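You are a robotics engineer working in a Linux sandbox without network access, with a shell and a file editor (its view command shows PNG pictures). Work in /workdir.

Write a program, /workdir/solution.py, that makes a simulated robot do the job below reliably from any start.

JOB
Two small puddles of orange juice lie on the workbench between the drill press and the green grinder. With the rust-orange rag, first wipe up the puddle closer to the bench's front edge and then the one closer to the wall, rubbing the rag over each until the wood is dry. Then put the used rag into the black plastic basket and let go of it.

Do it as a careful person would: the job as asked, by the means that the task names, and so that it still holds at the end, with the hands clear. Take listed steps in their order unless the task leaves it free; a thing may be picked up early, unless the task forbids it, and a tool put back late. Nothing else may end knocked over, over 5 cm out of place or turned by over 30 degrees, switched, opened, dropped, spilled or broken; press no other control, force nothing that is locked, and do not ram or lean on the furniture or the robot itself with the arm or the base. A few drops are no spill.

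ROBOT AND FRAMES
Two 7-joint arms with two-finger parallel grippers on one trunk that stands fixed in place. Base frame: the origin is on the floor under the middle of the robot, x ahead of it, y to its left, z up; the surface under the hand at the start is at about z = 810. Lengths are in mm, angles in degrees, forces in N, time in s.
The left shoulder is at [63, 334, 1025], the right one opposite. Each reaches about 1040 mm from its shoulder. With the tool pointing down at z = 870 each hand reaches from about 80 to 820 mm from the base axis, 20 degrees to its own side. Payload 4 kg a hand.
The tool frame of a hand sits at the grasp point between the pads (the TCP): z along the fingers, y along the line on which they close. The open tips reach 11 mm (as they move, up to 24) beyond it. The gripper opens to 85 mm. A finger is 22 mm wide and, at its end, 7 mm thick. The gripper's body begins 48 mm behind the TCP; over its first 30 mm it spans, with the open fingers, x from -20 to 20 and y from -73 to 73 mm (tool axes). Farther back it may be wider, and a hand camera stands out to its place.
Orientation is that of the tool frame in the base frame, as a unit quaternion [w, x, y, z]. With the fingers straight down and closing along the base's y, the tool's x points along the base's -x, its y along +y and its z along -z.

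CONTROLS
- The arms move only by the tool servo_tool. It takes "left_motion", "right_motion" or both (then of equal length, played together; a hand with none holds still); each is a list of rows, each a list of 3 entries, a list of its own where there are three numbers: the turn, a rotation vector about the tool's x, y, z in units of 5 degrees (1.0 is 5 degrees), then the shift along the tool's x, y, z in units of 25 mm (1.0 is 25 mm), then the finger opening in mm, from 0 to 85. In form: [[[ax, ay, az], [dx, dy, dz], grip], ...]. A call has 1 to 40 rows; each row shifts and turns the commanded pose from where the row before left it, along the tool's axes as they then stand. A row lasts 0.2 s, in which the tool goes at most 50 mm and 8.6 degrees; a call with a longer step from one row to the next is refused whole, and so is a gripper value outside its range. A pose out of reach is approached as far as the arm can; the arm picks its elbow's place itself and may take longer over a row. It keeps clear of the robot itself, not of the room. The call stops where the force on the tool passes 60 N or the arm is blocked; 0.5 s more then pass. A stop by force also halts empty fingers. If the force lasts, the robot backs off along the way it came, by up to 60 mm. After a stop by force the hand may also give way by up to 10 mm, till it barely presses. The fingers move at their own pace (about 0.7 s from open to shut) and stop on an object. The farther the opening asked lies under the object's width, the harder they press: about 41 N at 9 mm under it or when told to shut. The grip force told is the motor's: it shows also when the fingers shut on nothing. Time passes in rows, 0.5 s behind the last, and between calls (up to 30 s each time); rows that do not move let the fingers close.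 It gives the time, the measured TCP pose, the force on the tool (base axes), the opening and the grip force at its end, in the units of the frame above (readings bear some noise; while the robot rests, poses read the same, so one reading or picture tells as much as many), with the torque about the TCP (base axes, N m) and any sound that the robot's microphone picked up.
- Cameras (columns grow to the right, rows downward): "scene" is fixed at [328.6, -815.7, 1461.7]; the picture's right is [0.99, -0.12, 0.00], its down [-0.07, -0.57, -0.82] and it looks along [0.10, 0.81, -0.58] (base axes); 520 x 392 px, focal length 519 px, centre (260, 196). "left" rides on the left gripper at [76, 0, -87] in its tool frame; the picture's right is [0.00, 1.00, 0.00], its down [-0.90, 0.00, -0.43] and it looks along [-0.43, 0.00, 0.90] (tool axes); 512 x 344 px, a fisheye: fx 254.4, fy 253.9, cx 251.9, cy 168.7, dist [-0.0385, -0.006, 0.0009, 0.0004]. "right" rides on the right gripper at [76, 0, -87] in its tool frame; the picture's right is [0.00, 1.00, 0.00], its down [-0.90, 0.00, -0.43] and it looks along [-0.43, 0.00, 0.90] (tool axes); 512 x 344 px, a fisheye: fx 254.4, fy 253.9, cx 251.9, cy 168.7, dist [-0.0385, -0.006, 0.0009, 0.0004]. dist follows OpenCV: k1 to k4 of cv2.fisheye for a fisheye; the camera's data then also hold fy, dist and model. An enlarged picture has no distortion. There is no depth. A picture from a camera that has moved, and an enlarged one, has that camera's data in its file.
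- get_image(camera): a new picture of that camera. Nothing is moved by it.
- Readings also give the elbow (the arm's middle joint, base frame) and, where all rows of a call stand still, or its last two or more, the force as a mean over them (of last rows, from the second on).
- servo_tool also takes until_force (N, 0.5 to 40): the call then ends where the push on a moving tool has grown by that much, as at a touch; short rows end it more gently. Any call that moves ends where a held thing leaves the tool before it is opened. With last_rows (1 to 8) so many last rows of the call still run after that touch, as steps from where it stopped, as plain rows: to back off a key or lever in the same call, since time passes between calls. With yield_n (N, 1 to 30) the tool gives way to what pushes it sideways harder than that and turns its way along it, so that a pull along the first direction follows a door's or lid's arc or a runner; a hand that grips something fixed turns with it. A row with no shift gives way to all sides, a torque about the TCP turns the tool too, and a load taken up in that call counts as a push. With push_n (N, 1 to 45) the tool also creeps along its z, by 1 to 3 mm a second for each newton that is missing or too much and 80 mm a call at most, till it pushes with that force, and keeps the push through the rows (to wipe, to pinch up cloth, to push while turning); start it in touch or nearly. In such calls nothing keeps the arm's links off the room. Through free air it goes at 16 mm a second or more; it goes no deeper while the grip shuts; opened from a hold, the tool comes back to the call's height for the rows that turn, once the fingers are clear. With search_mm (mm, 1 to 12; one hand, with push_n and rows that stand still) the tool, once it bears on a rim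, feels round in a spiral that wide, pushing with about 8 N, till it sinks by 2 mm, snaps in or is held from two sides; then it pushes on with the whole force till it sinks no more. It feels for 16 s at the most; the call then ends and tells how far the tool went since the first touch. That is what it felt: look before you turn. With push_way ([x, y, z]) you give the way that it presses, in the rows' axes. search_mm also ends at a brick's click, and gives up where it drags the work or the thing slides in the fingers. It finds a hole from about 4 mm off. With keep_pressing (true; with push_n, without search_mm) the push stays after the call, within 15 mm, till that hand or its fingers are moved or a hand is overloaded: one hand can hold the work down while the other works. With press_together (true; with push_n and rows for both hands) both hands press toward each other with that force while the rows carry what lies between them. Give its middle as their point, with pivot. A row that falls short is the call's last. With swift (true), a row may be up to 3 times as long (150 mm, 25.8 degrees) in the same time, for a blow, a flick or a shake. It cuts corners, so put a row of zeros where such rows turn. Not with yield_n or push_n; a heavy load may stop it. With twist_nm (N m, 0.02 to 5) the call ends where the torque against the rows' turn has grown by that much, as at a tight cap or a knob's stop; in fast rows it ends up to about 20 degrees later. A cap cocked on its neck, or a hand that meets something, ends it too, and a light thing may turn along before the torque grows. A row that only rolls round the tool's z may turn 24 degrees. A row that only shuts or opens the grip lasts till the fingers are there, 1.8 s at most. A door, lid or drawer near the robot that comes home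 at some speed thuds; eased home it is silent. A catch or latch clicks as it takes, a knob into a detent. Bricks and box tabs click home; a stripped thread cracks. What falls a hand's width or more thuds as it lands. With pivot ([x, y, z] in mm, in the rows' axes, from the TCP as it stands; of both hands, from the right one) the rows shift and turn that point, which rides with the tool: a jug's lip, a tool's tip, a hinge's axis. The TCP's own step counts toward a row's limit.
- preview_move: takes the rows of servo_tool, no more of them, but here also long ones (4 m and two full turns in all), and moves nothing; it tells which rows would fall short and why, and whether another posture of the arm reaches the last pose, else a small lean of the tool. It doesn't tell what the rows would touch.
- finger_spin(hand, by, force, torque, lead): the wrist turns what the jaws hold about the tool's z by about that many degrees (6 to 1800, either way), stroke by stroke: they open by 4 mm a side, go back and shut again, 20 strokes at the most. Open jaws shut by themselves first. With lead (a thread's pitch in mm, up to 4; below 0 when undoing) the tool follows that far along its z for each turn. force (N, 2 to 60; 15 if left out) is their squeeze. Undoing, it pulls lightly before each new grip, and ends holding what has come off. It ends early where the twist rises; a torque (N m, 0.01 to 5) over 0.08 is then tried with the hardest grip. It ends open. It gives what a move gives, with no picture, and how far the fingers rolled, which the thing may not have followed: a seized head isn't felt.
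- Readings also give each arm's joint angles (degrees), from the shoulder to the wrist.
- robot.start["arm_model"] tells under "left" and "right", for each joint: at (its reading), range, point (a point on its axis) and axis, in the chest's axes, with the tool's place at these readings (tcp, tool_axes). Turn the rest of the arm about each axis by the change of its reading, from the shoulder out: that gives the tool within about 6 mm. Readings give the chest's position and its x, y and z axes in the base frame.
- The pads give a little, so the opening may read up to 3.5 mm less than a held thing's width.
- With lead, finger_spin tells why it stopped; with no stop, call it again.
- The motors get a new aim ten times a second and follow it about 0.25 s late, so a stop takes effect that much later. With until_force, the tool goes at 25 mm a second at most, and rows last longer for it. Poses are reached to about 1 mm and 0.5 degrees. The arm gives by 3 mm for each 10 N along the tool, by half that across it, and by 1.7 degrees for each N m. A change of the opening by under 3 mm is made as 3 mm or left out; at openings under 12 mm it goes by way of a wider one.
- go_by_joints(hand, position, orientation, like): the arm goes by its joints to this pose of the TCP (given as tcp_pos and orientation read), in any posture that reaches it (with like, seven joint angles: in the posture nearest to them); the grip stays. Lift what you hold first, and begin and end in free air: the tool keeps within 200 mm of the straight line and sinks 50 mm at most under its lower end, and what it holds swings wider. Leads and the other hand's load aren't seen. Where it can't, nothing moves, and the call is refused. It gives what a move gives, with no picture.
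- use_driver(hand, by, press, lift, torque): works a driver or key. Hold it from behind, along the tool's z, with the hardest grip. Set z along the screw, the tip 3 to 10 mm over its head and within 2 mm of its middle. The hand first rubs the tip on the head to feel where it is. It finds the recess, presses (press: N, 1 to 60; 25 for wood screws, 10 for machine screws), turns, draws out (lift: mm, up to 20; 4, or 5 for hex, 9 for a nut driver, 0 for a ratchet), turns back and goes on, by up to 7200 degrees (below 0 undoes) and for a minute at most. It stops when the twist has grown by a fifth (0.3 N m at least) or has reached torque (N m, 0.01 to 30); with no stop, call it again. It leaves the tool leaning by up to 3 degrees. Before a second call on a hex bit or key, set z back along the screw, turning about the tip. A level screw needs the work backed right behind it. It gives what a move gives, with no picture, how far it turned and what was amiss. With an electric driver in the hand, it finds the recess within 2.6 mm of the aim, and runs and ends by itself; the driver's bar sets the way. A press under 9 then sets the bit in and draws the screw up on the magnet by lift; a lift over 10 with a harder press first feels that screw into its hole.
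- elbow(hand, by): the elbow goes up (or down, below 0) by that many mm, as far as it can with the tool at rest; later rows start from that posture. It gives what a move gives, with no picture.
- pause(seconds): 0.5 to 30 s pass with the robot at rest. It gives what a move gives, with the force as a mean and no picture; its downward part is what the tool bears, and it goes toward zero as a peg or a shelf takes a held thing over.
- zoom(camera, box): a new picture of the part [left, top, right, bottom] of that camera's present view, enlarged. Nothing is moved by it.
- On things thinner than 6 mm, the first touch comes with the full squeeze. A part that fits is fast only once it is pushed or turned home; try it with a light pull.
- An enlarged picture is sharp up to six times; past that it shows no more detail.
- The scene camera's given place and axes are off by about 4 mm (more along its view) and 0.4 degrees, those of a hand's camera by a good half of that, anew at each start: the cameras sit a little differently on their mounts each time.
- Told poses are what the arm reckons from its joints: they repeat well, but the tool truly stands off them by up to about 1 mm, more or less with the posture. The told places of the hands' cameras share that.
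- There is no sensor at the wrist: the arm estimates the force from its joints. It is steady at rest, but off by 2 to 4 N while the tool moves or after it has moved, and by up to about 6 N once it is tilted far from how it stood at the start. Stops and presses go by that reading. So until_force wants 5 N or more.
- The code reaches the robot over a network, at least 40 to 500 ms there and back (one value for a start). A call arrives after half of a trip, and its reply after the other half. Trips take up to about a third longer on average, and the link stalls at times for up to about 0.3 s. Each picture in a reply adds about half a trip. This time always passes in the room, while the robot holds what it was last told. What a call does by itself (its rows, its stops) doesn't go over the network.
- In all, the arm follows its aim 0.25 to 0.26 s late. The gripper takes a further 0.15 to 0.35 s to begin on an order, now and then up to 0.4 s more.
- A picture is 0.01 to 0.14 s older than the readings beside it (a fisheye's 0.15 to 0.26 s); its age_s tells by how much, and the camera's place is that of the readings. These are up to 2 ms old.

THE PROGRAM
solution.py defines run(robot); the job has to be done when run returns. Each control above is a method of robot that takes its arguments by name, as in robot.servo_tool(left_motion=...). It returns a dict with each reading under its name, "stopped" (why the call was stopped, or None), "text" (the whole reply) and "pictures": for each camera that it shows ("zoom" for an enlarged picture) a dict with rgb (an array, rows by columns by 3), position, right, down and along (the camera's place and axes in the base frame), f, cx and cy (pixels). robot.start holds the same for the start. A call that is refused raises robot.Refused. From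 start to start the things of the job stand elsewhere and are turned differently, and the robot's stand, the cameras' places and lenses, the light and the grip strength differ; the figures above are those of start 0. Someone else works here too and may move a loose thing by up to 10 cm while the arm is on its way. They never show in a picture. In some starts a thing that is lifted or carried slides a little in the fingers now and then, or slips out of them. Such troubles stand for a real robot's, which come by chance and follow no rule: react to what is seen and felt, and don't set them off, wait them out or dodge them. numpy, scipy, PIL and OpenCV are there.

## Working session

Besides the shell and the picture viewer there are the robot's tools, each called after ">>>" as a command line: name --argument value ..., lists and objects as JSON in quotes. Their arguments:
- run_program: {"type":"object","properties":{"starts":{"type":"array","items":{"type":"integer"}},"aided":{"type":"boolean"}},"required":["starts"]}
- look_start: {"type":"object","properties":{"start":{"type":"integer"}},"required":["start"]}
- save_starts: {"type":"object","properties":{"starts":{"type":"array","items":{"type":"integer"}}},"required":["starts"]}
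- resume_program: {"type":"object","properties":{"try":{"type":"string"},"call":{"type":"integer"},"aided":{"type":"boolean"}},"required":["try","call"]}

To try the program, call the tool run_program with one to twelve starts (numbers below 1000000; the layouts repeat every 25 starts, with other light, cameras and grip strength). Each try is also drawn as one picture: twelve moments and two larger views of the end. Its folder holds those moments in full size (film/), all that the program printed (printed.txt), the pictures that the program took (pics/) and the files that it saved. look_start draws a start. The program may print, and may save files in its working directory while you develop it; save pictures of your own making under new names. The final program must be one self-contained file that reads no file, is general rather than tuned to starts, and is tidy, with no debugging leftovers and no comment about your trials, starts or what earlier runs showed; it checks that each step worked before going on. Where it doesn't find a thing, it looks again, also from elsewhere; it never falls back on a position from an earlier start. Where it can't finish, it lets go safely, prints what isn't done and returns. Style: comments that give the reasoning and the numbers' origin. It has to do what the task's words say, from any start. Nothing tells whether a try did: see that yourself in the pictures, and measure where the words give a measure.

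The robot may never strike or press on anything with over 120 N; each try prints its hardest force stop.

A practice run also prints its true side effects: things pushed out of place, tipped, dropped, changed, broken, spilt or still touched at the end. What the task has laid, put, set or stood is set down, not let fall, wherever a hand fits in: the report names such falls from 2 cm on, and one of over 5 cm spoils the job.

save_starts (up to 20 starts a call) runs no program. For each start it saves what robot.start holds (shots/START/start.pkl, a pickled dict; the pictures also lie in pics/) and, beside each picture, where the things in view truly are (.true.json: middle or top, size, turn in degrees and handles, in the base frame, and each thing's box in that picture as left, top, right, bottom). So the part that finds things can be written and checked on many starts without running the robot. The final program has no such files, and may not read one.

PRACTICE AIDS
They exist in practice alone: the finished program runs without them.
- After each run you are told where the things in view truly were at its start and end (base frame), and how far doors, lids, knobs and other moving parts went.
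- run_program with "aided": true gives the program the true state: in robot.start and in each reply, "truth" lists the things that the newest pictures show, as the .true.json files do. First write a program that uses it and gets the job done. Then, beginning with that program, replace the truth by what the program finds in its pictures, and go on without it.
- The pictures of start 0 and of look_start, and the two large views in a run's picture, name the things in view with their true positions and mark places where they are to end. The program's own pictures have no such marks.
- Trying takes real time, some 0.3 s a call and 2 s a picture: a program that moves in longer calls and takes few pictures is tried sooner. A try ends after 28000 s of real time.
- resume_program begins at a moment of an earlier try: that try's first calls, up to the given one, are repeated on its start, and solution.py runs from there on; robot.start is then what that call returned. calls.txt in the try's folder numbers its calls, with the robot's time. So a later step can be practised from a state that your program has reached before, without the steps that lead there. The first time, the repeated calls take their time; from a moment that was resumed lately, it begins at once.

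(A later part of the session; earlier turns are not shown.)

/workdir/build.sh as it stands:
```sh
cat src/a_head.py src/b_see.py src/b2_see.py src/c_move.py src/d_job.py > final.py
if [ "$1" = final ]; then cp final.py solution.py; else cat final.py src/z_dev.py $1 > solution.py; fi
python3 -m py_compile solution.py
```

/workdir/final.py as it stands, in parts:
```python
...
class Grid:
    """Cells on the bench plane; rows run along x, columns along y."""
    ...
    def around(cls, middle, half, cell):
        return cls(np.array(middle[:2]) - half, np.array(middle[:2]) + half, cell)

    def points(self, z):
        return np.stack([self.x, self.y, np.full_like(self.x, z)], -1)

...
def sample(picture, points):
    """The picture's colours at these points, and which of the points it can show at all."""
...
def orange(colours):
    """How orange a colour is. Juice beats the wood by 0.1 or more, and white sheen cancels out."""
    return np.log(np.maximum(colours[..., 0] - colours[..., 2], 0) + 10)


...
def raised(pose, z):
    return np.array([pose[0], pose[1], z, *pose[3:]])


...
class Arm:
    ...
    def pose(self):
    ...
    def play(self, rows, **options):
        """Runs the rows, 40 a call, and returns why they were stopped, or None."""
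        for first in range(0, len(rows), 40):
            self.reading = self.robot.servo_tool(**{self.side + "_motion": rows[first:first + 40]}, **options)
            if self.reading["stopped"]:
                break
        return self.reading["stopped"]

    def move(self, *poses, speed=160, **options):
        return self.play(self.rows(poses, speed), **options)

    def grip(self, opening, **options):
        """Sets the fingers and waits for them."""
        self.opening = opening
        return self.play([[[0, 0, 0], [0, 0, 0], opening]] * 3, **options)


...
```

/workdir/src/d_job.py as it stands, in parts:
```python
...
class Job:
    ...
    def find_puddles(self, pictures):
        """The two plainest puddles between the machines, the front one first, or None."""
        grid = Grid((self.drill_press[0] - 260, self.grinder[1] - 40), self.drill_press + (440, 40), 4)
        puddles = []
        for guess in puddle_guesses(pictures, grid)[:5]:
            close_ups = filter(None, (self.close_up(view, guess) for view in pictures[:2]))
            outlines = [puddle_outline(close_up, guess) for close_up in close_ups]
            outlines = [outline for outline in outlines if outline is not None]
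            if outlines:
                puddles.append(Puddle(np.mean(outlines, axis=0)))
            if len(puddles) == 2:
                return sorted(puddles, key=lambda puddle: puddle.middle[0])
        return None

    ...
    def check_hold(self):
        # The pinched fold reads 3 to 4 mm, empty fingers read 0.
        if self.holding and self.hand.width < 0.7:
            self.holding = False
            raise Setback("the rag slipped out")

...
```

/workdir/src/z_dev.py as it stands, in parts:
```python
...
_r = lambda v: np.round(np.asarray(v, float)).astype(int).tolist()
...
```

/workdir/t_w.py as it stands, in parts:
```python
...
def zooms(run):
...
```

>>> run_program --starts '[74,65,54,59,71,52]'

```text
start 74: the program ran to its end; ended at 138 s after 72 calls; force stops 0; side effects: none; picture: runs/014_start74/film.png
truly, at the start (base frame, mm): shop rag middle [770.0, -52.0, 811.0], its own corners [[871.0, -101.0, 811.0], [869.0, -101.0, 813.0], [671.0, -96.0, 812.0], [671.0, -99.0, 811.0]], 52% lying open; plastic basket middle [382.0, -137.0, 855.0], turned -79.0 degrees; drill press chuck middle [590.0, 230.0, 1207.0], turned to 0.0 degrees (shut 0.0, open 360.0); wire wheel middle [490.0, -325.0, 970.0], turned to 0.0 degrees (shut 0.0, open 360.0); drill press guard middle [456.0, 230.0, 1300.0], turned to 85.0 degrees (shut 0.0, open 85.0); drill press quill middle [590.0, 230.0, 1307.0], slid to -0.0 (shut 0.0, open 70.0); aluminium spacer middle [380.0, 240.0, 820.0], turned -90.0 degrees; drill press feed lever middle [640.0, 126.0, 1370.0], turned to -0.0 degrees (shut 0.0, open 120.0); pine cleat middle [380.0, 350.0, 820.0], turned -90.0 degrees; bench grinder switch middle [400.0, -460.0, 853.0], turned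 to -0.0 degrees (shut 0.0, open 50.0); angle bracket middle [690.0, -250.0, 835.0], turned -90.0 degrees
truly, at the end (base frame, mm): shop rag middle [382.0, -135.0, 827.0], its own corners [[403.0, -117.0, 815.0], [400.0, -114.0, 816.0], [450.0, -178.0, 815.0], [450.0, -174.0, 815.0]], 20% lying open; plastic basket middle [382.0, -137.0, 855.0], turned -79.0 degrees; wire wheel middle [490.0, -325.0, 970.0], turned to 0.0 degrees (shut 0.0, open 360.0); drill press guard middle [456.0, 230.0, 1300.0], turned to 85.0 degrees (shut 0.0, open 85.0); drill press chuck middle [590.0, 230.0, 1207.0], turned to 0.0 degrees (shut 0.0, open 360.0); drill press quill middle [590.0, 230.0, 1307.0], slid to -0.0 (shut 0.0, open 70.0); aluminium spacer middle [380.0, 240.0, 820.0], turned -90.0 degrees; pine cleat middle [380.0, 350.0, 820.0], turned -90.0 degrees; bench grinder switch middle [400.0, -460.0, 853.0], turned to -0.0 degrees (shut 0.0, open 50.0); angle bracket middle [690.0, -250.0, 835.0], turned -90.0 degrees
truly, parts that move: drill press chuck turns from 0 (shut) to 360 (open) degrees: 0 at the start, 0 to 0 on the way, 0 at the end; wire wheel turns from 0 (shut) to 360 (open) degrees: 0 at the start, 0 to 0 on the way, 0 at the end; drill press guard turns from 0 (shut) to 85 (open) degrees: 85 at the start, 85 to 85 on the way, 85 at the end; drill press quill slides from 0 (shut) to 70 (open) mm: -0 at the start, -0 to -0 on the way, -0 at the end; drill press feed lever turns from 0 (shut) to 120 (open) degrees: -0 at the start, -0 to -0 on the way, -0 at the end; bench grinder switch turns from 0 (shut) to 50 (open) degrees: -0 at the start, -0 to -0 on the way, -0 at the end
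basket ([380, -138], 100)
10s survey: d[500, 128] g[515, -293] p[[373, 68], [551, -49]]
40s take_rag: [714, -62, 977, 15, 14, 4] w3.3 f21.4
78s wet_places: 0
115s wet_places: 0
basket ([382, -136], 102)
The wood is dry and the rag is in the basket.

start 65: the program ran to its end; ended at 128 s after 72 calls; force stops 0; side effects: none; picture: runs/014_start65/film.png
truly, at the start (base frame, mm): shop rag middle [820.0, -2.0, 811.0], its own corners [[921.0, -51.0, 811.0], [919.0, -51.0, 813.0], [721.0, -46.0, 812.0], [721.0, -49.0, 811.0]], 52% lying open; plastic basket middle [387.0, -238.0, 855.0], turned 6.0 degrees; wire wheel middle [540.0, -275.0, 970.0], turned to 0.0 degrees (shut 0.0, open 360.0); drill press chuck middle [640.0, 280.0, 1207.0], turned to 0.0 degrees (shut 0.0, open 360.0); aluminium spacer middle [430.0, 290.0, 820.0], turned -90.0 degrees; bench grinder switch middle [450.0, -410.0, 853.0], turned to -0.0 degrees (shut 0.0, open 50.0); pine cleat middle [430.0, 400.0, 820.0], turned -90.0 degrees; buffing wheel middle [540.0, -585.0, 970.0], turned to 0.0 degrees (shut 0.0, open 360.0)
truly, at the end (base frame, mm): shop rag middle [391.0, -239.0, 827.0], its own corners [[402.0, -218.0, 822.0], [418.0, -221.0, 823.0], [326.0, -290.0, 815.0], [351.0, -286.0, 815.0]], 20% lying open; plastic basket middle [387.0, -238.0, 855.0], turned 6.0 degrees; wire wheel middle [540.0, -275.0, 970.0], turned to 0.0 degrees (shut 0.0, open 360.0); drill press guard middle [506.0, 280.0, 1300.0], turned to 85.0 degrees (shut 0.0, open 85.0); bench grinder switch middle [450.0, -410.0, 853.0], turned to -0.0 degrees (shut 0.0, open 50.0); drill press chuck middle [640.0, 280.0, 1207.0], turned to 0.0 degrees (shut 0.0, open 360.0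); drill press quill middle [640.0, 280.0, 1307.0], slid to -0.0 (shut 0.0, open 70.0); aluminium spacer middle [430.0, 290.0, 820.0], turned -90.0 degrees; pine cleat middle [430.0, 400.0, 820.0], turned -90.0 degrees; buffing wheel middle [540.0, -585.0, 970.0], turned to 0.0 degrees (shut 0.0, open 360.0)
truly, parts that move: wire wheel turns from 0 (shut) to 360 (open) degrees: 0 at the start, 0 to 0 on the way, 0 at the end; drill press chuck turns from 0 (shut) to 360 (open) degrees: 0 at the start, 0 to 0 on the way, 0 at the end; bench grinder switch turns from 0 (shut) to 50 (open) degrees: -0 at the start, -0 to -0 on the way, -0 at the end; buffing wheel turns from 0 (shut) to 360 (open) degrees: 0 at the start, 0 to 0 on the way, 0 at the end; drill press feed lever turns from 0 (shut) to 120 (open) degrees: -0 at the start, -0 to -0 on the way, -0 at the end; drill press guard turns from 0 (shut) to 85 (open) degrees: 85 at the start, 85 to 85 on the way, 85 at the end; drill press quill slides from 0 (shut) to 70 (open) mm: -0 at the start, -0 to -0 on the way, -0 at the end
basket ([388, -238], 6)
10s survey: d[552, 184] g[566, -243] p[[423, 120], [603, 4]]
36s take_rag: [746, -33, 974, 30, 21, 12] w2.8 f39.1
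72s wet_places: 0
108s wet_places: 0
basket ([386, -240], 6)
The wood is dry and the rag is in the basket.

start 54: the program ran to its end; ended at 120 s after 72 calls; force stops 0; side effects: none; picture: runs/014_start54/film.png
truly, at the start (base frame, mm): shop rag middle [770.0, 48.0, 811.0], its own corners [[871.0, -1.0, 811.0], [869.0, -1.0, 813.0], [671.0, 4.0, 812.0], [671.0, 1.0, 811.0]], 52% lying open; plastic basket middle [383.0, -128.0, 855.0], turned -93.0 degrees; wire wheel middle [490.0, -225.0, 970.0], turned to 0.0 degrees (shut 0.0, open 360.0); drill press chuck middle [590.0, 330.0, 1207.0], turned to 0.0 degrees (shut 0.0, open 360.0); drill press quill middle [590.0, 330.0, 1307.0], slid to -0.0 (shut 0.0, open 70.0); drill press feed lever middle [640.0, 226.0, 1370.0], turned to -0.0 degrees (shut 0.0, open 120.0); bench grinder switch middle [400.0, -360.0, 853.0], turned to -0.0 degrees (shut 0.0, open 50.0); aluminium spacer middle [380.0, 340.0, 820.0], turned -90.0 degrees
truly, at the end (base frame, mm): shop rag middle [386.0, -131.0, 828.0], its own corners [[409.0, -129.0, 815.0], [411.0, -118.0, 815.0], [386.0, -175.0, 815.0], [402.0, -168.0, 816.0]], 17% lying open; plastic basket middle [383.0, -128.0, 855.0], turned -93.0 degrees; wire wheel middle [490.0, -225.0, 970.0], turned to 0.0 degrees (shut 0.0, open 360.0); drill press guard middle [456.0, 330.0, 1300.0], turned to 85.0 degrees (shut 0.0, open 85.0); bench grinder switch middle [400.0, -360.0, 853.0], turned to -0.0 degrees (shut 0.0, open 50.0); drill press chuck middle [590.0, 330.0, 1207.0], turned to 0.0 degrees (shut 0.0, open 360.0); drill press quill middle [590.0, 330.0, 1307.0], slid to -0.0 (shut 0.0, open 70.0); aluminium spacer middle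 [380.0, 340.0, 820.0], turned -90.0 degrees; pine cleat middle [380.0, 450.0, 820.0], turned -90.0 degrees; angle bracket middle [692.0, -150.0, 835.0], turned -90.0 degrees; buffing wheel middle [490.0, -535.0, 970.0], turned to 0.0 degrees (shut 0.0, open 360.0)
truly, parts that move: wire wheel turns from 0 (shut) to 360 (open) degrees: 0 at the start, 0 to 0 on the way, 0 at the end; drill press chuck turns from 0 (shut) to 360 (open) degrees: 0 at the start, 0 to 0 on the way, 0 at the end; drill press quill slides from 0 (shut) to 70 (open) mm: -0 at the start, -0 to -0 on the way, -0 at the end; drill press feed lever turns from 0 (shut) to 120 (open) degrees: -0 at the start, -0 to -0 on the way, -0 at the end; bench grinder switch turns from 0 (shut) to 50 (open) degrees: -0 at the start, -0 to -0 on the way, -0 at the end; drill press guard turns from 0 (shut) to 85 (open) degrees: 85 at the start, 85 to 85 on the way, 85 at the end; buffing wheel turns from 0 (shut) to 360 (open) degrees: 0 at the start, 0 to 0 on the way, 0 at the end
basket ([386, -130], 88)
10s survey: d[508, 232] g[521, -198] p[[373, 168], [552, 53]]
34s take_rag: [706, 17, 977, 30, 17, 10] w3.6 f9.6
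68s wet_places: 0
103s wet_places: 0
basket ([384, -130], 88)
The wood is dry and the rag is in the basket.

start 59: the program ran to its end; ended at 129 s after 72 calls; force stops 0; side effects: none; picture: runs/014_start59/film.png
truly, at the start (base frame, mm): shop rag middle [820.0, -2.0, 811.0], its own corners [[921.0, -51.0, 811.0], [919.0, -51.0, 813.0], [721.0, -46.0, 812.0], [721.0, -49.0, 811.0]], 52% lying open; plastic basket middle [370.0, -278.0, 855.0], turned -73.0 degrees; wire wheel middle [540.0, -275.0, 970.0], turned to 0.0 degrees (shut 0.0, open 360.0); drill press guard middle [506.0, 280.0, 1300.0], turned to 85.0 degrees (shut 0.0, open 85.0); drill press chuck middle [640.0, 280.0, 1207.0], turned to 0.0 degrees (shut 0.0, open 360.0); drill press quill middle [640.0, 280.0, 1307.0], slid to -0.0 (shut 0.0, open 70.0); bench grinder switch middle [450.0, -410.0, 853.0], turned to -0.0 degrees (shut 0.0, open 50.0); drill press feed lever middle [690.0, 176.0, 1370.0], turned to -0.0 degrees (shut 0.0, open 120.0); aluminium spacer middle [430.0, 290.0, 820.0], turned -90.0 degrees
truly, at the end (base frame, mm): shop rag middle [376.0, -277.0, 826.0], its own corners [[395.0, -255.0, 816.0], [395.0, -255.0, 815.0], [413.0, -348.0, 816.0], [412.0, -348.0, 815.0]], 19% lying open; plastic basket middle [370.0, -278.0, 855.0], turned -73.0 degrees; wire wheel middle [540.0, -275.0, 970.0], turned to 0.0 degrees (shut 0.0, open 360.0); drill press guard middle [506.0, 280.0, 1300.0], turned to 85.0 degrees (shut 0.0, open 85.0); bench grinder switch middle [450.0, -410.0, 853.0], turned to -0.0 degrees (shut 0.0, open 50.0); drill press chuck middle [640.0, 280.0, 1207.0], turned to 0.0 degrees (shut 0.0, open 360.0); buffing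 wheel middle [540.0, -585.0, 970.0], turned to 0.0 degrees (shut 0.0, open 360.0); drill press quill middle [640.0, 280.0, 1307.0], slid to -0.0 (shut 0.0, open 70.0); aluminium spacer middle [430.0, 290.0, 820.0], turned -90.0 degrees; pine cleat middle [430.0, 400.0, 820.0], turned -90.0 degrees
truly, parts that move: wire wheel turns from 0 (shut) to 360 (open) degrees: 0 at the start, 0 to 0 on the way, 0 at the end; drill press guard turns from 0 (shut) to 85 (open) degrees: 85 at the start, 85 to 85 on the way, 85 at the end; drill press chuck turns from 0 (shut) to 360 (open) degrees: 0 at the start, 0 to 0 on the way, 0 at the end; drill press quill slides from 0 (shut) to 70 (open) mm: -0 at the start, -0 to -0 on the way, -0 at the end; bench grinder switch turns from 0 (shut) to 50 (open) degrees: -0 at the start, -0 to -0 on the way, -0 at the end; drill press feed lever turns from 0 (shut) to 120 (open) degrees: -0 at the start, -0 to -0 on the way, -0 at the end; buffing wheel turns from 0 (shut) to 360 (open) degrees: 0 at the start, 0 to 0 on the way, 0 at the end
basket ([370, -278], 106)
10s survey: d[548, 180] g[564, -245] p[[424, 116], [602, 1]]
36s take_rag: [739, -43, 976, 30, 21, 12] w3.6 f4.7
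73s wet_places: 0
109s wet_places: 0
basket ([370, -280], 106)
The wood is dry and the rag is in the basket.

start 71: the program ran to its end; ended at 145 s after 72 calls; force stops 0; side effects: none; picture: runs/014_start71/film.png
truly, at the start (base frame, mm): shop rag middle [820.0, -2.0, 811.0], its own corners [[921.0, -51.0, 811.0], [919.0, -51.0, 813.0], [721.0, -46.0, 812.0], [721.0, -49.0, 811.0]], 52% lying open; plastic basket middle [380.0, -228.0, 855.0], turned 14.0 degrees; drill press chuck middle [640.0, 280.0, 1207.0], turned to 0.0 degrees (shut 0.0, open 360.0); drill press quill middle [640.0, 280.0, 1307.0], slid to -0.0 (shut 0.0, open 70.0); wire wheel middle [540.0, -275.0, 970.0], turned to 0.0 degrees (shut 0.0, open 360.0); aluminium spacer middle [430.0, 290.0, 820.0], turned -90.0 degrees; drill press feed lever middle [690.0, 176.0, 1370.0], turned to -0.0 degrees (shut 0.0, open 120.0); pine cleat middle [430.0, 400.0, 820.0], turned -90.0 degrees; bench grinder switch middle [450.0, -410.0, 853.0], turned to -0.0 degrees (shut 0.0, open 50.0)
truly, at the end (base frame, mm): shop rag middle [383.0, -231.0, 827.0], its own corners [[404.0, -242.0, 817.0], [415.0, -260.0, 824.0], [313.0, -271.0, 815.0], [338.0, -283.0, 815.0]], 21% lying open; plastic basket middle [380.0, -228.0, 855.0], turned 14.0 degrees; wire wheel middle [540.0, -275.0, 970.0], turned to 0.0 degrees (shut 0.0, open 360.0); drill press guard middle [506.0, 280.0, 1300.0], turned to 85.0 degrees (shut 0.0, open 85.0); bench grinder switch middle [450.0, -410.0, 853.0], turned to -0.0 degrees (shut 0.0, open 50.0); drill press chuck middle [640.0, 280.0, 1207.0], turned to 0.0 degrees (shut 0.0, open 360.0); drill press quill middle [640.0, 280.0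, 1307.0], slid to -0.0 (shut 0.0, open 70.0); aluminium spacer middle [430.0, 290.0, 820.0], turned -90.0 degrees; pine cleat middle [430.0, 400.0, 820.0], turned -90.0 degrees; buffing wheel middle [540.0, -585.0, 970.0], turned to 0.0 degrees (shut 0.0, open 360.0)
truly, parts that move: drill press chuck turns from 0 (shut) to 360 (open) degrees: 0 at the start, 0 to 0 on the way, 0 at the end; drill press quill slides from 0 (shut) to 70 (open) mm: -0 at the start, -0 to -0 on the way, -0 at the end; wire wheel turns from 0 (shut) to 360 (open) degrees: 0 at the start, 0 to 0 on the way, 0 at the end; drill press feed lever turns from 0 (shut) to 120 (open) degrees: -0 at the start, -0 to -0 on the way, -0 at the end; bench grinder switch turns from 0 (shut) to 50 (open) degrees: -0 at the start, -0 to -0 on the way, -0 at the end; drill press guard turns from 0 (shut) to 85 (open) degrees: 85 at the start, 85 to 85 on the way, 85 at the end; buffing wheel turns from 0 (shut) to 360 (open) degrees: 0 at the start, 0 to 0 on the way, 0 at the end
basket ([378, -226], 14)
11s survey: d[552, 184] g[567, -247] p[[423, 121], [602, 5]]
43s take_rag: [744, -39, 976, 30, 21, 13] w3.9 f24.0
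82s wet_places: 0
121s wet_places: 0
basket ([380, -226], 14)
The wood is dry and the rag is in the basket.

start 52: the program ran to its end; ended at 118 s after 72 calls; force stops 0; side effects: none; picture: runs/014_start52/film.png
truly, at the start (base frame, mm): shop rag middle [870.0, -2.0, 811.0], its own corners [[971.0, -51.0, 811.0], [969.0, -51.0, 813.0], [771.0, -46.0, 812.0], [771.0, -49.0, 811.0]], 52% lying open; plastic basket middle [419.0, -71.0, 855.0], turned 1.0 degrees; drill press chuck middle [690.0, 280.0, 1207.0], turned to 0.0 degrees (shut 0.0, open 360.0); aluminium spacer middle [480.0, 290.0, 820.0], turned -90.0 degrees; drill press quill middle [690.0, 280.0, 1307.0], slid to -0.0 (shut 0.0, open 70.0); wire wheel middle [590.0, -275.0, 970.0], turned to 0.0 degrees (shut 0.0, open 360.0); pine cleat middle [480.0, 400.0, 820.0], turned -90.0 degrees; drill press feed lever middle [740.0, 176.0, 1370.0], turned to -0.0 degrees (shut 0.0, open 120.0)
truly, at the end (base frame, mm): shop rag middle [415.0, -74.0, 827.0], its own corners [[425.0, -83.0, 827.0], [422.0, -73.0, 822.0], [365.0, -129.0, 815.0], [389.0, -109.0, 816.0]], 20% lying open; plastic basket middle [419.0, -71.0, 855.0], turned 1.0 degrees; drill press guard middle [556.0, 280.0, 1300.0], turned to 85.0 degrees (shut 0.0, open 85.0); wire wheel middle [590.0, -275.0, 970.0], turned to 0.0 degrees (shut 0.0, open 360.0); drill press chuck middle [690.0, 280.0, 1207.0], turned to 0.0 degrees (shut 0.0, open 360.0); drill press quill middle [690.0, 280.0, 1307.0], slid to -0.0 (shut 0.0, open 70.0); aluminium spacer middle [480.0, 290.0, 820.0], turned -90.0 degrees; pine cleat middle [480.0, 400.0, 820.0], turned -90.0 degrees; bench grinder switch middle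 [500.0, -410.0, 853.0], turned to -0.0 degrees (shut 0.0, open 50.0)
truly, parts that move: drill press chuck turns from 0 (shut) to 360 (open) degrees: 0 at the start, 0 to 0 on the way, 0 at the end; drill press quill slides from 0 (shut) to 70 (open) mm: -0 at the start, -0 to -0 on the way, -0 at the end; wire wheel turns from 0 (shut) to 360 (open) degrees: 0 at the start, 0 to 0 on the way, 0 at the end; drill press feed lever turns from 0 (shut) to 120 (open) degrees: -0 at the start, -0 to -0 on the way, -0 at the end; drill press guard turns from 0 (shut) to 85 (open) degrees: 85 at the start, 85 to 85 on the way, 85 at the end; bench grinder switch turns from 0 (shut) to 50 (open) degrees: -0 at the start, -0 to -0 on the way, -0 at the end
basket ([420, -68], 0)
9s survey: d[604, 184] g[623, -243] p[[471, 120], [649, 4]]
32s take_rag: [769, -48, 974, 30, 30, 17] w3.4 f8.6
68s wet_places: 0
102s wet_places: 0
basket ([418, -68], 0)
The wood is dry and the rag is in the basket.
```

```bash
cd /workdir; cat t_w.py; python3 t_w.py 014_start74 014_start65 014_start54 014_start59 014_start71 014_start52
```

```text
import sys,glob,json
exec(open('final.py').read())
from geo import loadpic,truth
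def offset(s): return np.round((np.array(truth(s%25)['shop rag']['centre'][:2])-(770,-52))/50)*50
def zooms(run):
    s=int(run.split('start')[1]); o=offset(s); out=[]; last=None
    for f in sorted(glob.glob(f'runs/{run}/pics/*.png')):
        p=loadpic(f); k=f[:-4].split('_')[-1]
        if k!='zoom':
            if k=='left': left=p['position']
            continue
        if np.linalg.norm(p['position']-left)>5: continue
        p['camera']='left'
        ray=(p['rgb'].shape[1]/2-p['cx'])/p['f']*p['right']+(p['rgb'].shape[0]/2-p['cy'])/p['f']*p['down']+p['along']; mid=p['position']+ray*(810-p['position'][2])/ray[2]
        i=int(np.argmin([np.linalg.norm(q-mid[:2]) for q in (o+(368,70),o+(548,-47))]))
        out.append((i,f.split('/')[-1][:3],p,[o+(368,70),o+(548,-47)][i]))
    return sorted(out,key=lambda t:t[:2])
if __name__=='__main__':
  rows=[]
  for run in sys.argv[1:]:
    cols=[]
    for i,n,p,c0 in zooms(run):
        g=Grid.around(c0,85,0.5); c,sh=sample(p,g.points(810)); L=np.log(c+6).mean(-1)
        hp=cv2.GaussianBlur(L,(0,0),1.5)-cv2.GaussianBlur(L,(0,0),12)
        
        F=lambda a:np.repeat(np.clip(np.nan_to_num(a),0,255)[...,None],3,-1)
        im=np.vstack([x[::-1,::-1] for x in (c[...,::-1],F(128+(cv2.GaussianBlur(orange(c),(0,0),2)-cv2.GaussianBlur(orange(c),(0,0),30))*1000),F(128+hp*2000))]).astype(np.uint8).copy()
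        im=cv2.resize(im,None,fx=.52,fy=.52,interpolation=cv2.INTER_AREA); cv2.putText(im,f"{run[4:]} {n}",(3,14),0,.5,(0,255,255),1); cols.append(im)
    rows.append(np.hstack(cols))
  W=max(r.shape[1] for r in rows)
  cv2.imwrite('view/a.png',np.vstack([np.pad(r,((0,0),(0,W-r.shape[1]),(0,0))) for r in rows]))Traceback (most recent call last):
  File "/workdir/t_w.py", line 23, in <module>
    g=Grid.around(c0,85,0.5); c,sh=sample(p,g.points(810)); L=np.log(c+6).mean(-1)
                                   ~~~~~~^^^^^^^^^^^^^^^^^
  File "<string>", line 100, in sample
KeyError: 'opening'
```

View /workdir/view/a.png

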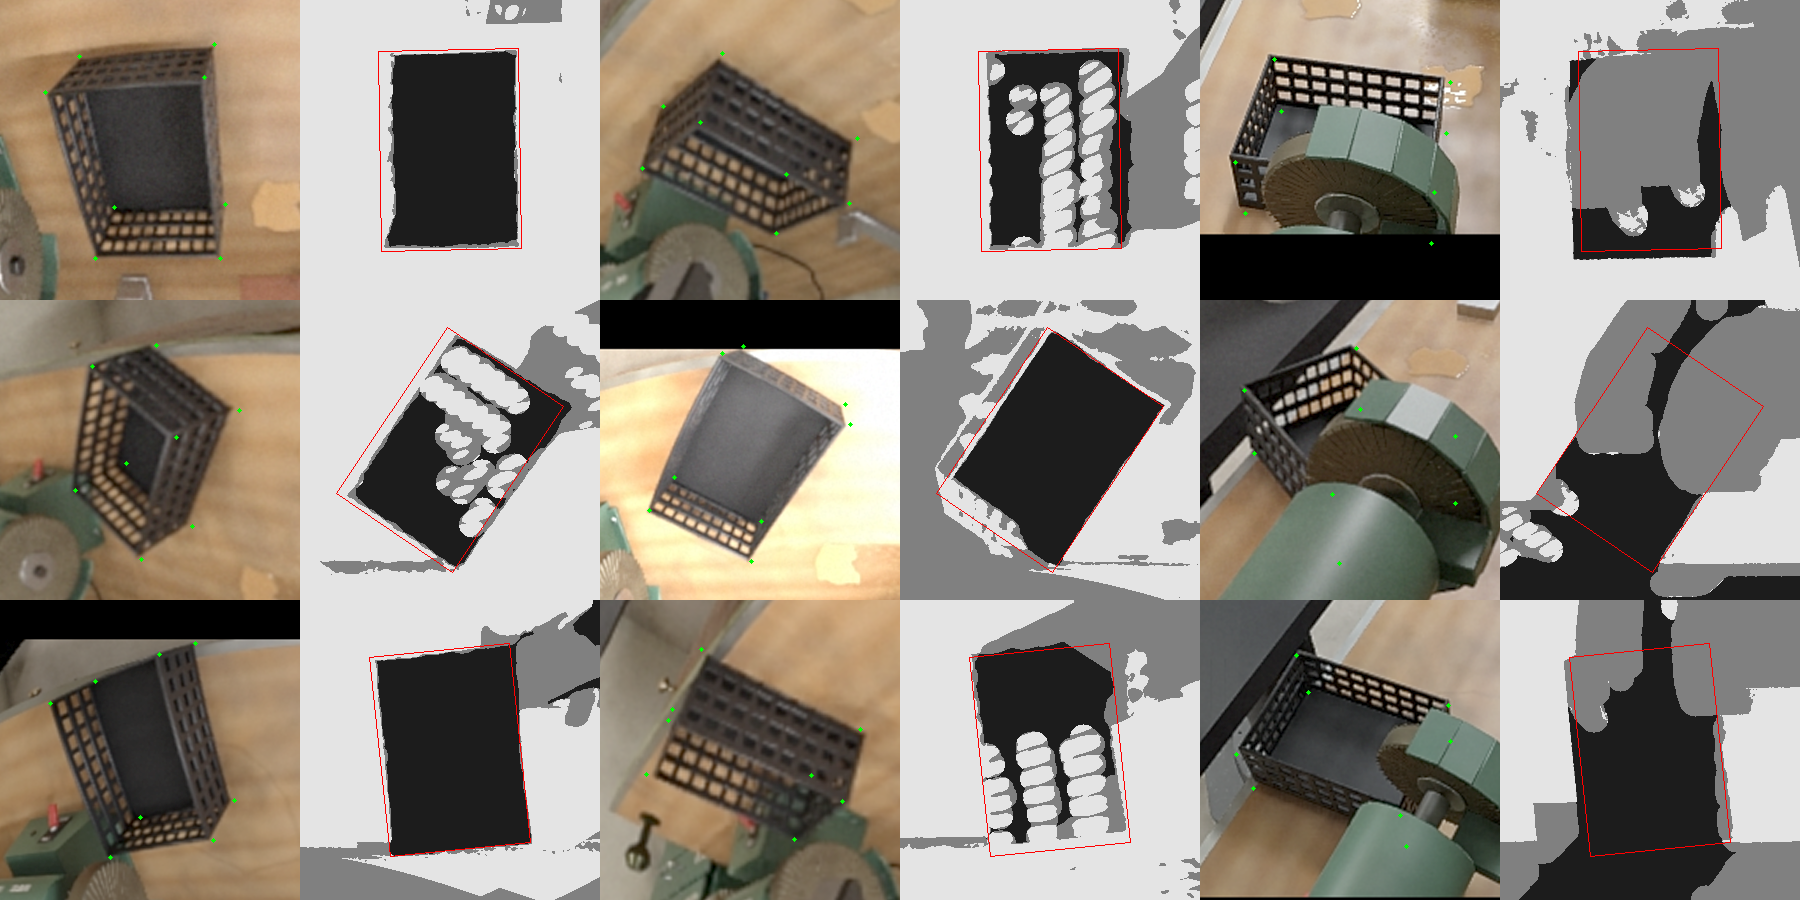

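```bash
cd /workdir && python3 - <<'E'
s=open('t_w.py').read()
s=s.replace("p['camera']='left'","p['camera']='left'; p['opening']=85")
s=s[:s.index("if __name__")]+'''if __name__=='__main__':
  rows=[]
  for run in sys.argv[1:]:
    cols=[]
    for k,(i,n,p,c0) in enumerate(zooms(run)):
        g=Grid.around(c0,85,0.5); c,sh=sample(p,g.points(810))
        F=lambda a:np.repeat(np.clip(np.nan_to_num(a),0,255)[...,None],3,-1)
        ims=[c[...,::-1]]+([F(128+(cv2.GaussianBlur(orange(c),(0,0),2)-cv2.GaussianBlur(orange(c),(0,0),30))*1000)] if int(n)>20 else [])
        im=np.hstack([x[::-1,::-1] for x in ims]).astype(np.uint8).copy()
        im=cv2.resize(im,None,fx=.37,fy=.37,interpolation=cv2.INTER_AREA); cv2.putText(im,f"{run[9:]} {'FW'[i]} {n}",(3,14),0,.45,(0,255,255),1); cols.append(im)
    rows.append(np.hstack(cols))
  W=max(r.shape[1] for r in rows); rows=[np.pad(r,((0,0),(0,W-r.shape[1]+8),(0,0))) for r in rows]
  if len(rows)%2: rows.append(rows[0]*0)
  cv2.imwrite('view/w.png',np.vstack([np.hstack(rows[i:i+2]) for i in range(0,len(rows),2)]))
'''
open('t_w.py','w').write(s)
E
python3 t_w.py 014_start{74,65,54,59,71,52} 011_start{31,39,42,47}
```

```text
(no output)
```

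View /workdir/view/w.png

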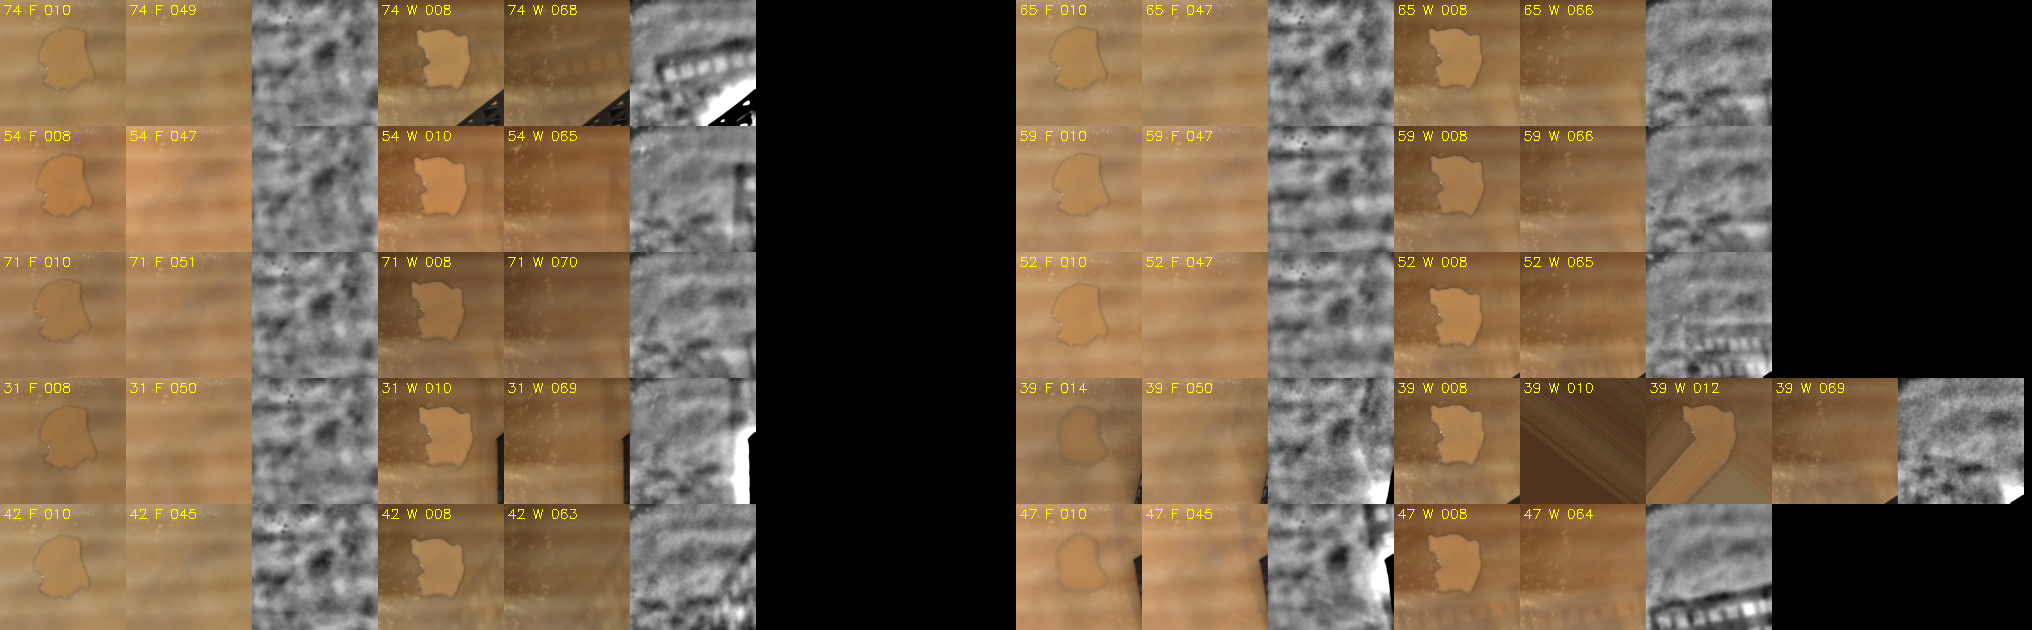

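```bash
cd /workdir && sed -i 's/puddle_guesses(pictures, grid)\[:5\]/puddle_guesses(pictures, grid)[:8]/' src/d_job.py && cat > e9.py <<'E'

# staged troubles, chosen by layout (through the basket's place)
_SC = {(401, -112): ('travel', 1, 0.35), (400, -173): ('travel', 1, 1.0), (427, -208): ('travel', 7, 1.0),
       (437, -183): ('rub', 3, 0.5), (448, -135): ('travel', 7, 0.6), (338, -267): ('fake', 0, 0)}
_st = {'travel': 0, 'rub': 0, 'sc': None}
_steer = Job.steer
def _s(self, arm, *poses, **o):
    if self.basket and not _st['sc']:
        _st['sc'] = _SC[min(_SC, key=lambda k: np.linalg.norm(self.basket[0] - k))]; print('scenario', _st['sc'])
    if self.holding and arm is self.hand:
        kind = 'rub' if 'push_n' in o else 'travel' if len(poses) == 4 else None
        if kind:
            _st[kind] += 1
            if (kind, _st[kind]) == _st['sc'][:2]:
                o.pop('speed', 0); rows = arm.rows(poses, 160 if kind == 'travel' else 90)
                arm.play(rows[:int(_st['sc'][2] * len(rows))], **o); print('SLIP at', _r(arm.pose))
                arm.grip(30)
                if kind == 'rub': arm.move(raised(arm.pose, arm.pose[2] + 70))
                arm.grip(0); self.check_hold()
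            if _st['sc'][0] == 'fake' and kind == 'travel' and _st[kind] in (1, 7):
                self.basket = (self.basket[0] + (30, 50), self.basket[1]); print('FAKE basket')
    return _steer(self, arm, *poses, **o)
Job.steer = _s
_sr = Job.search_rag
def _s2(self):
    r = _sr(self); print('rag', _r(r.mean(0)), len(r) * 16)
    if _st['sc'] and _st['sc'][0] == 'fake' and not _st.get('rag'):
        _st['rag'] = 1; print('FAKE rag'); return r + (-50, 40)
    return r
Job.search_rag = _s2
_pp = Job.plan_pinch
def _p2(self, rag):
    r = _pp(self, rag); print('pinch', _r(r[1])); return r
Job.plan_pinch = _p2
E
sh build.sh e9.py
```

```text
(no output)
```

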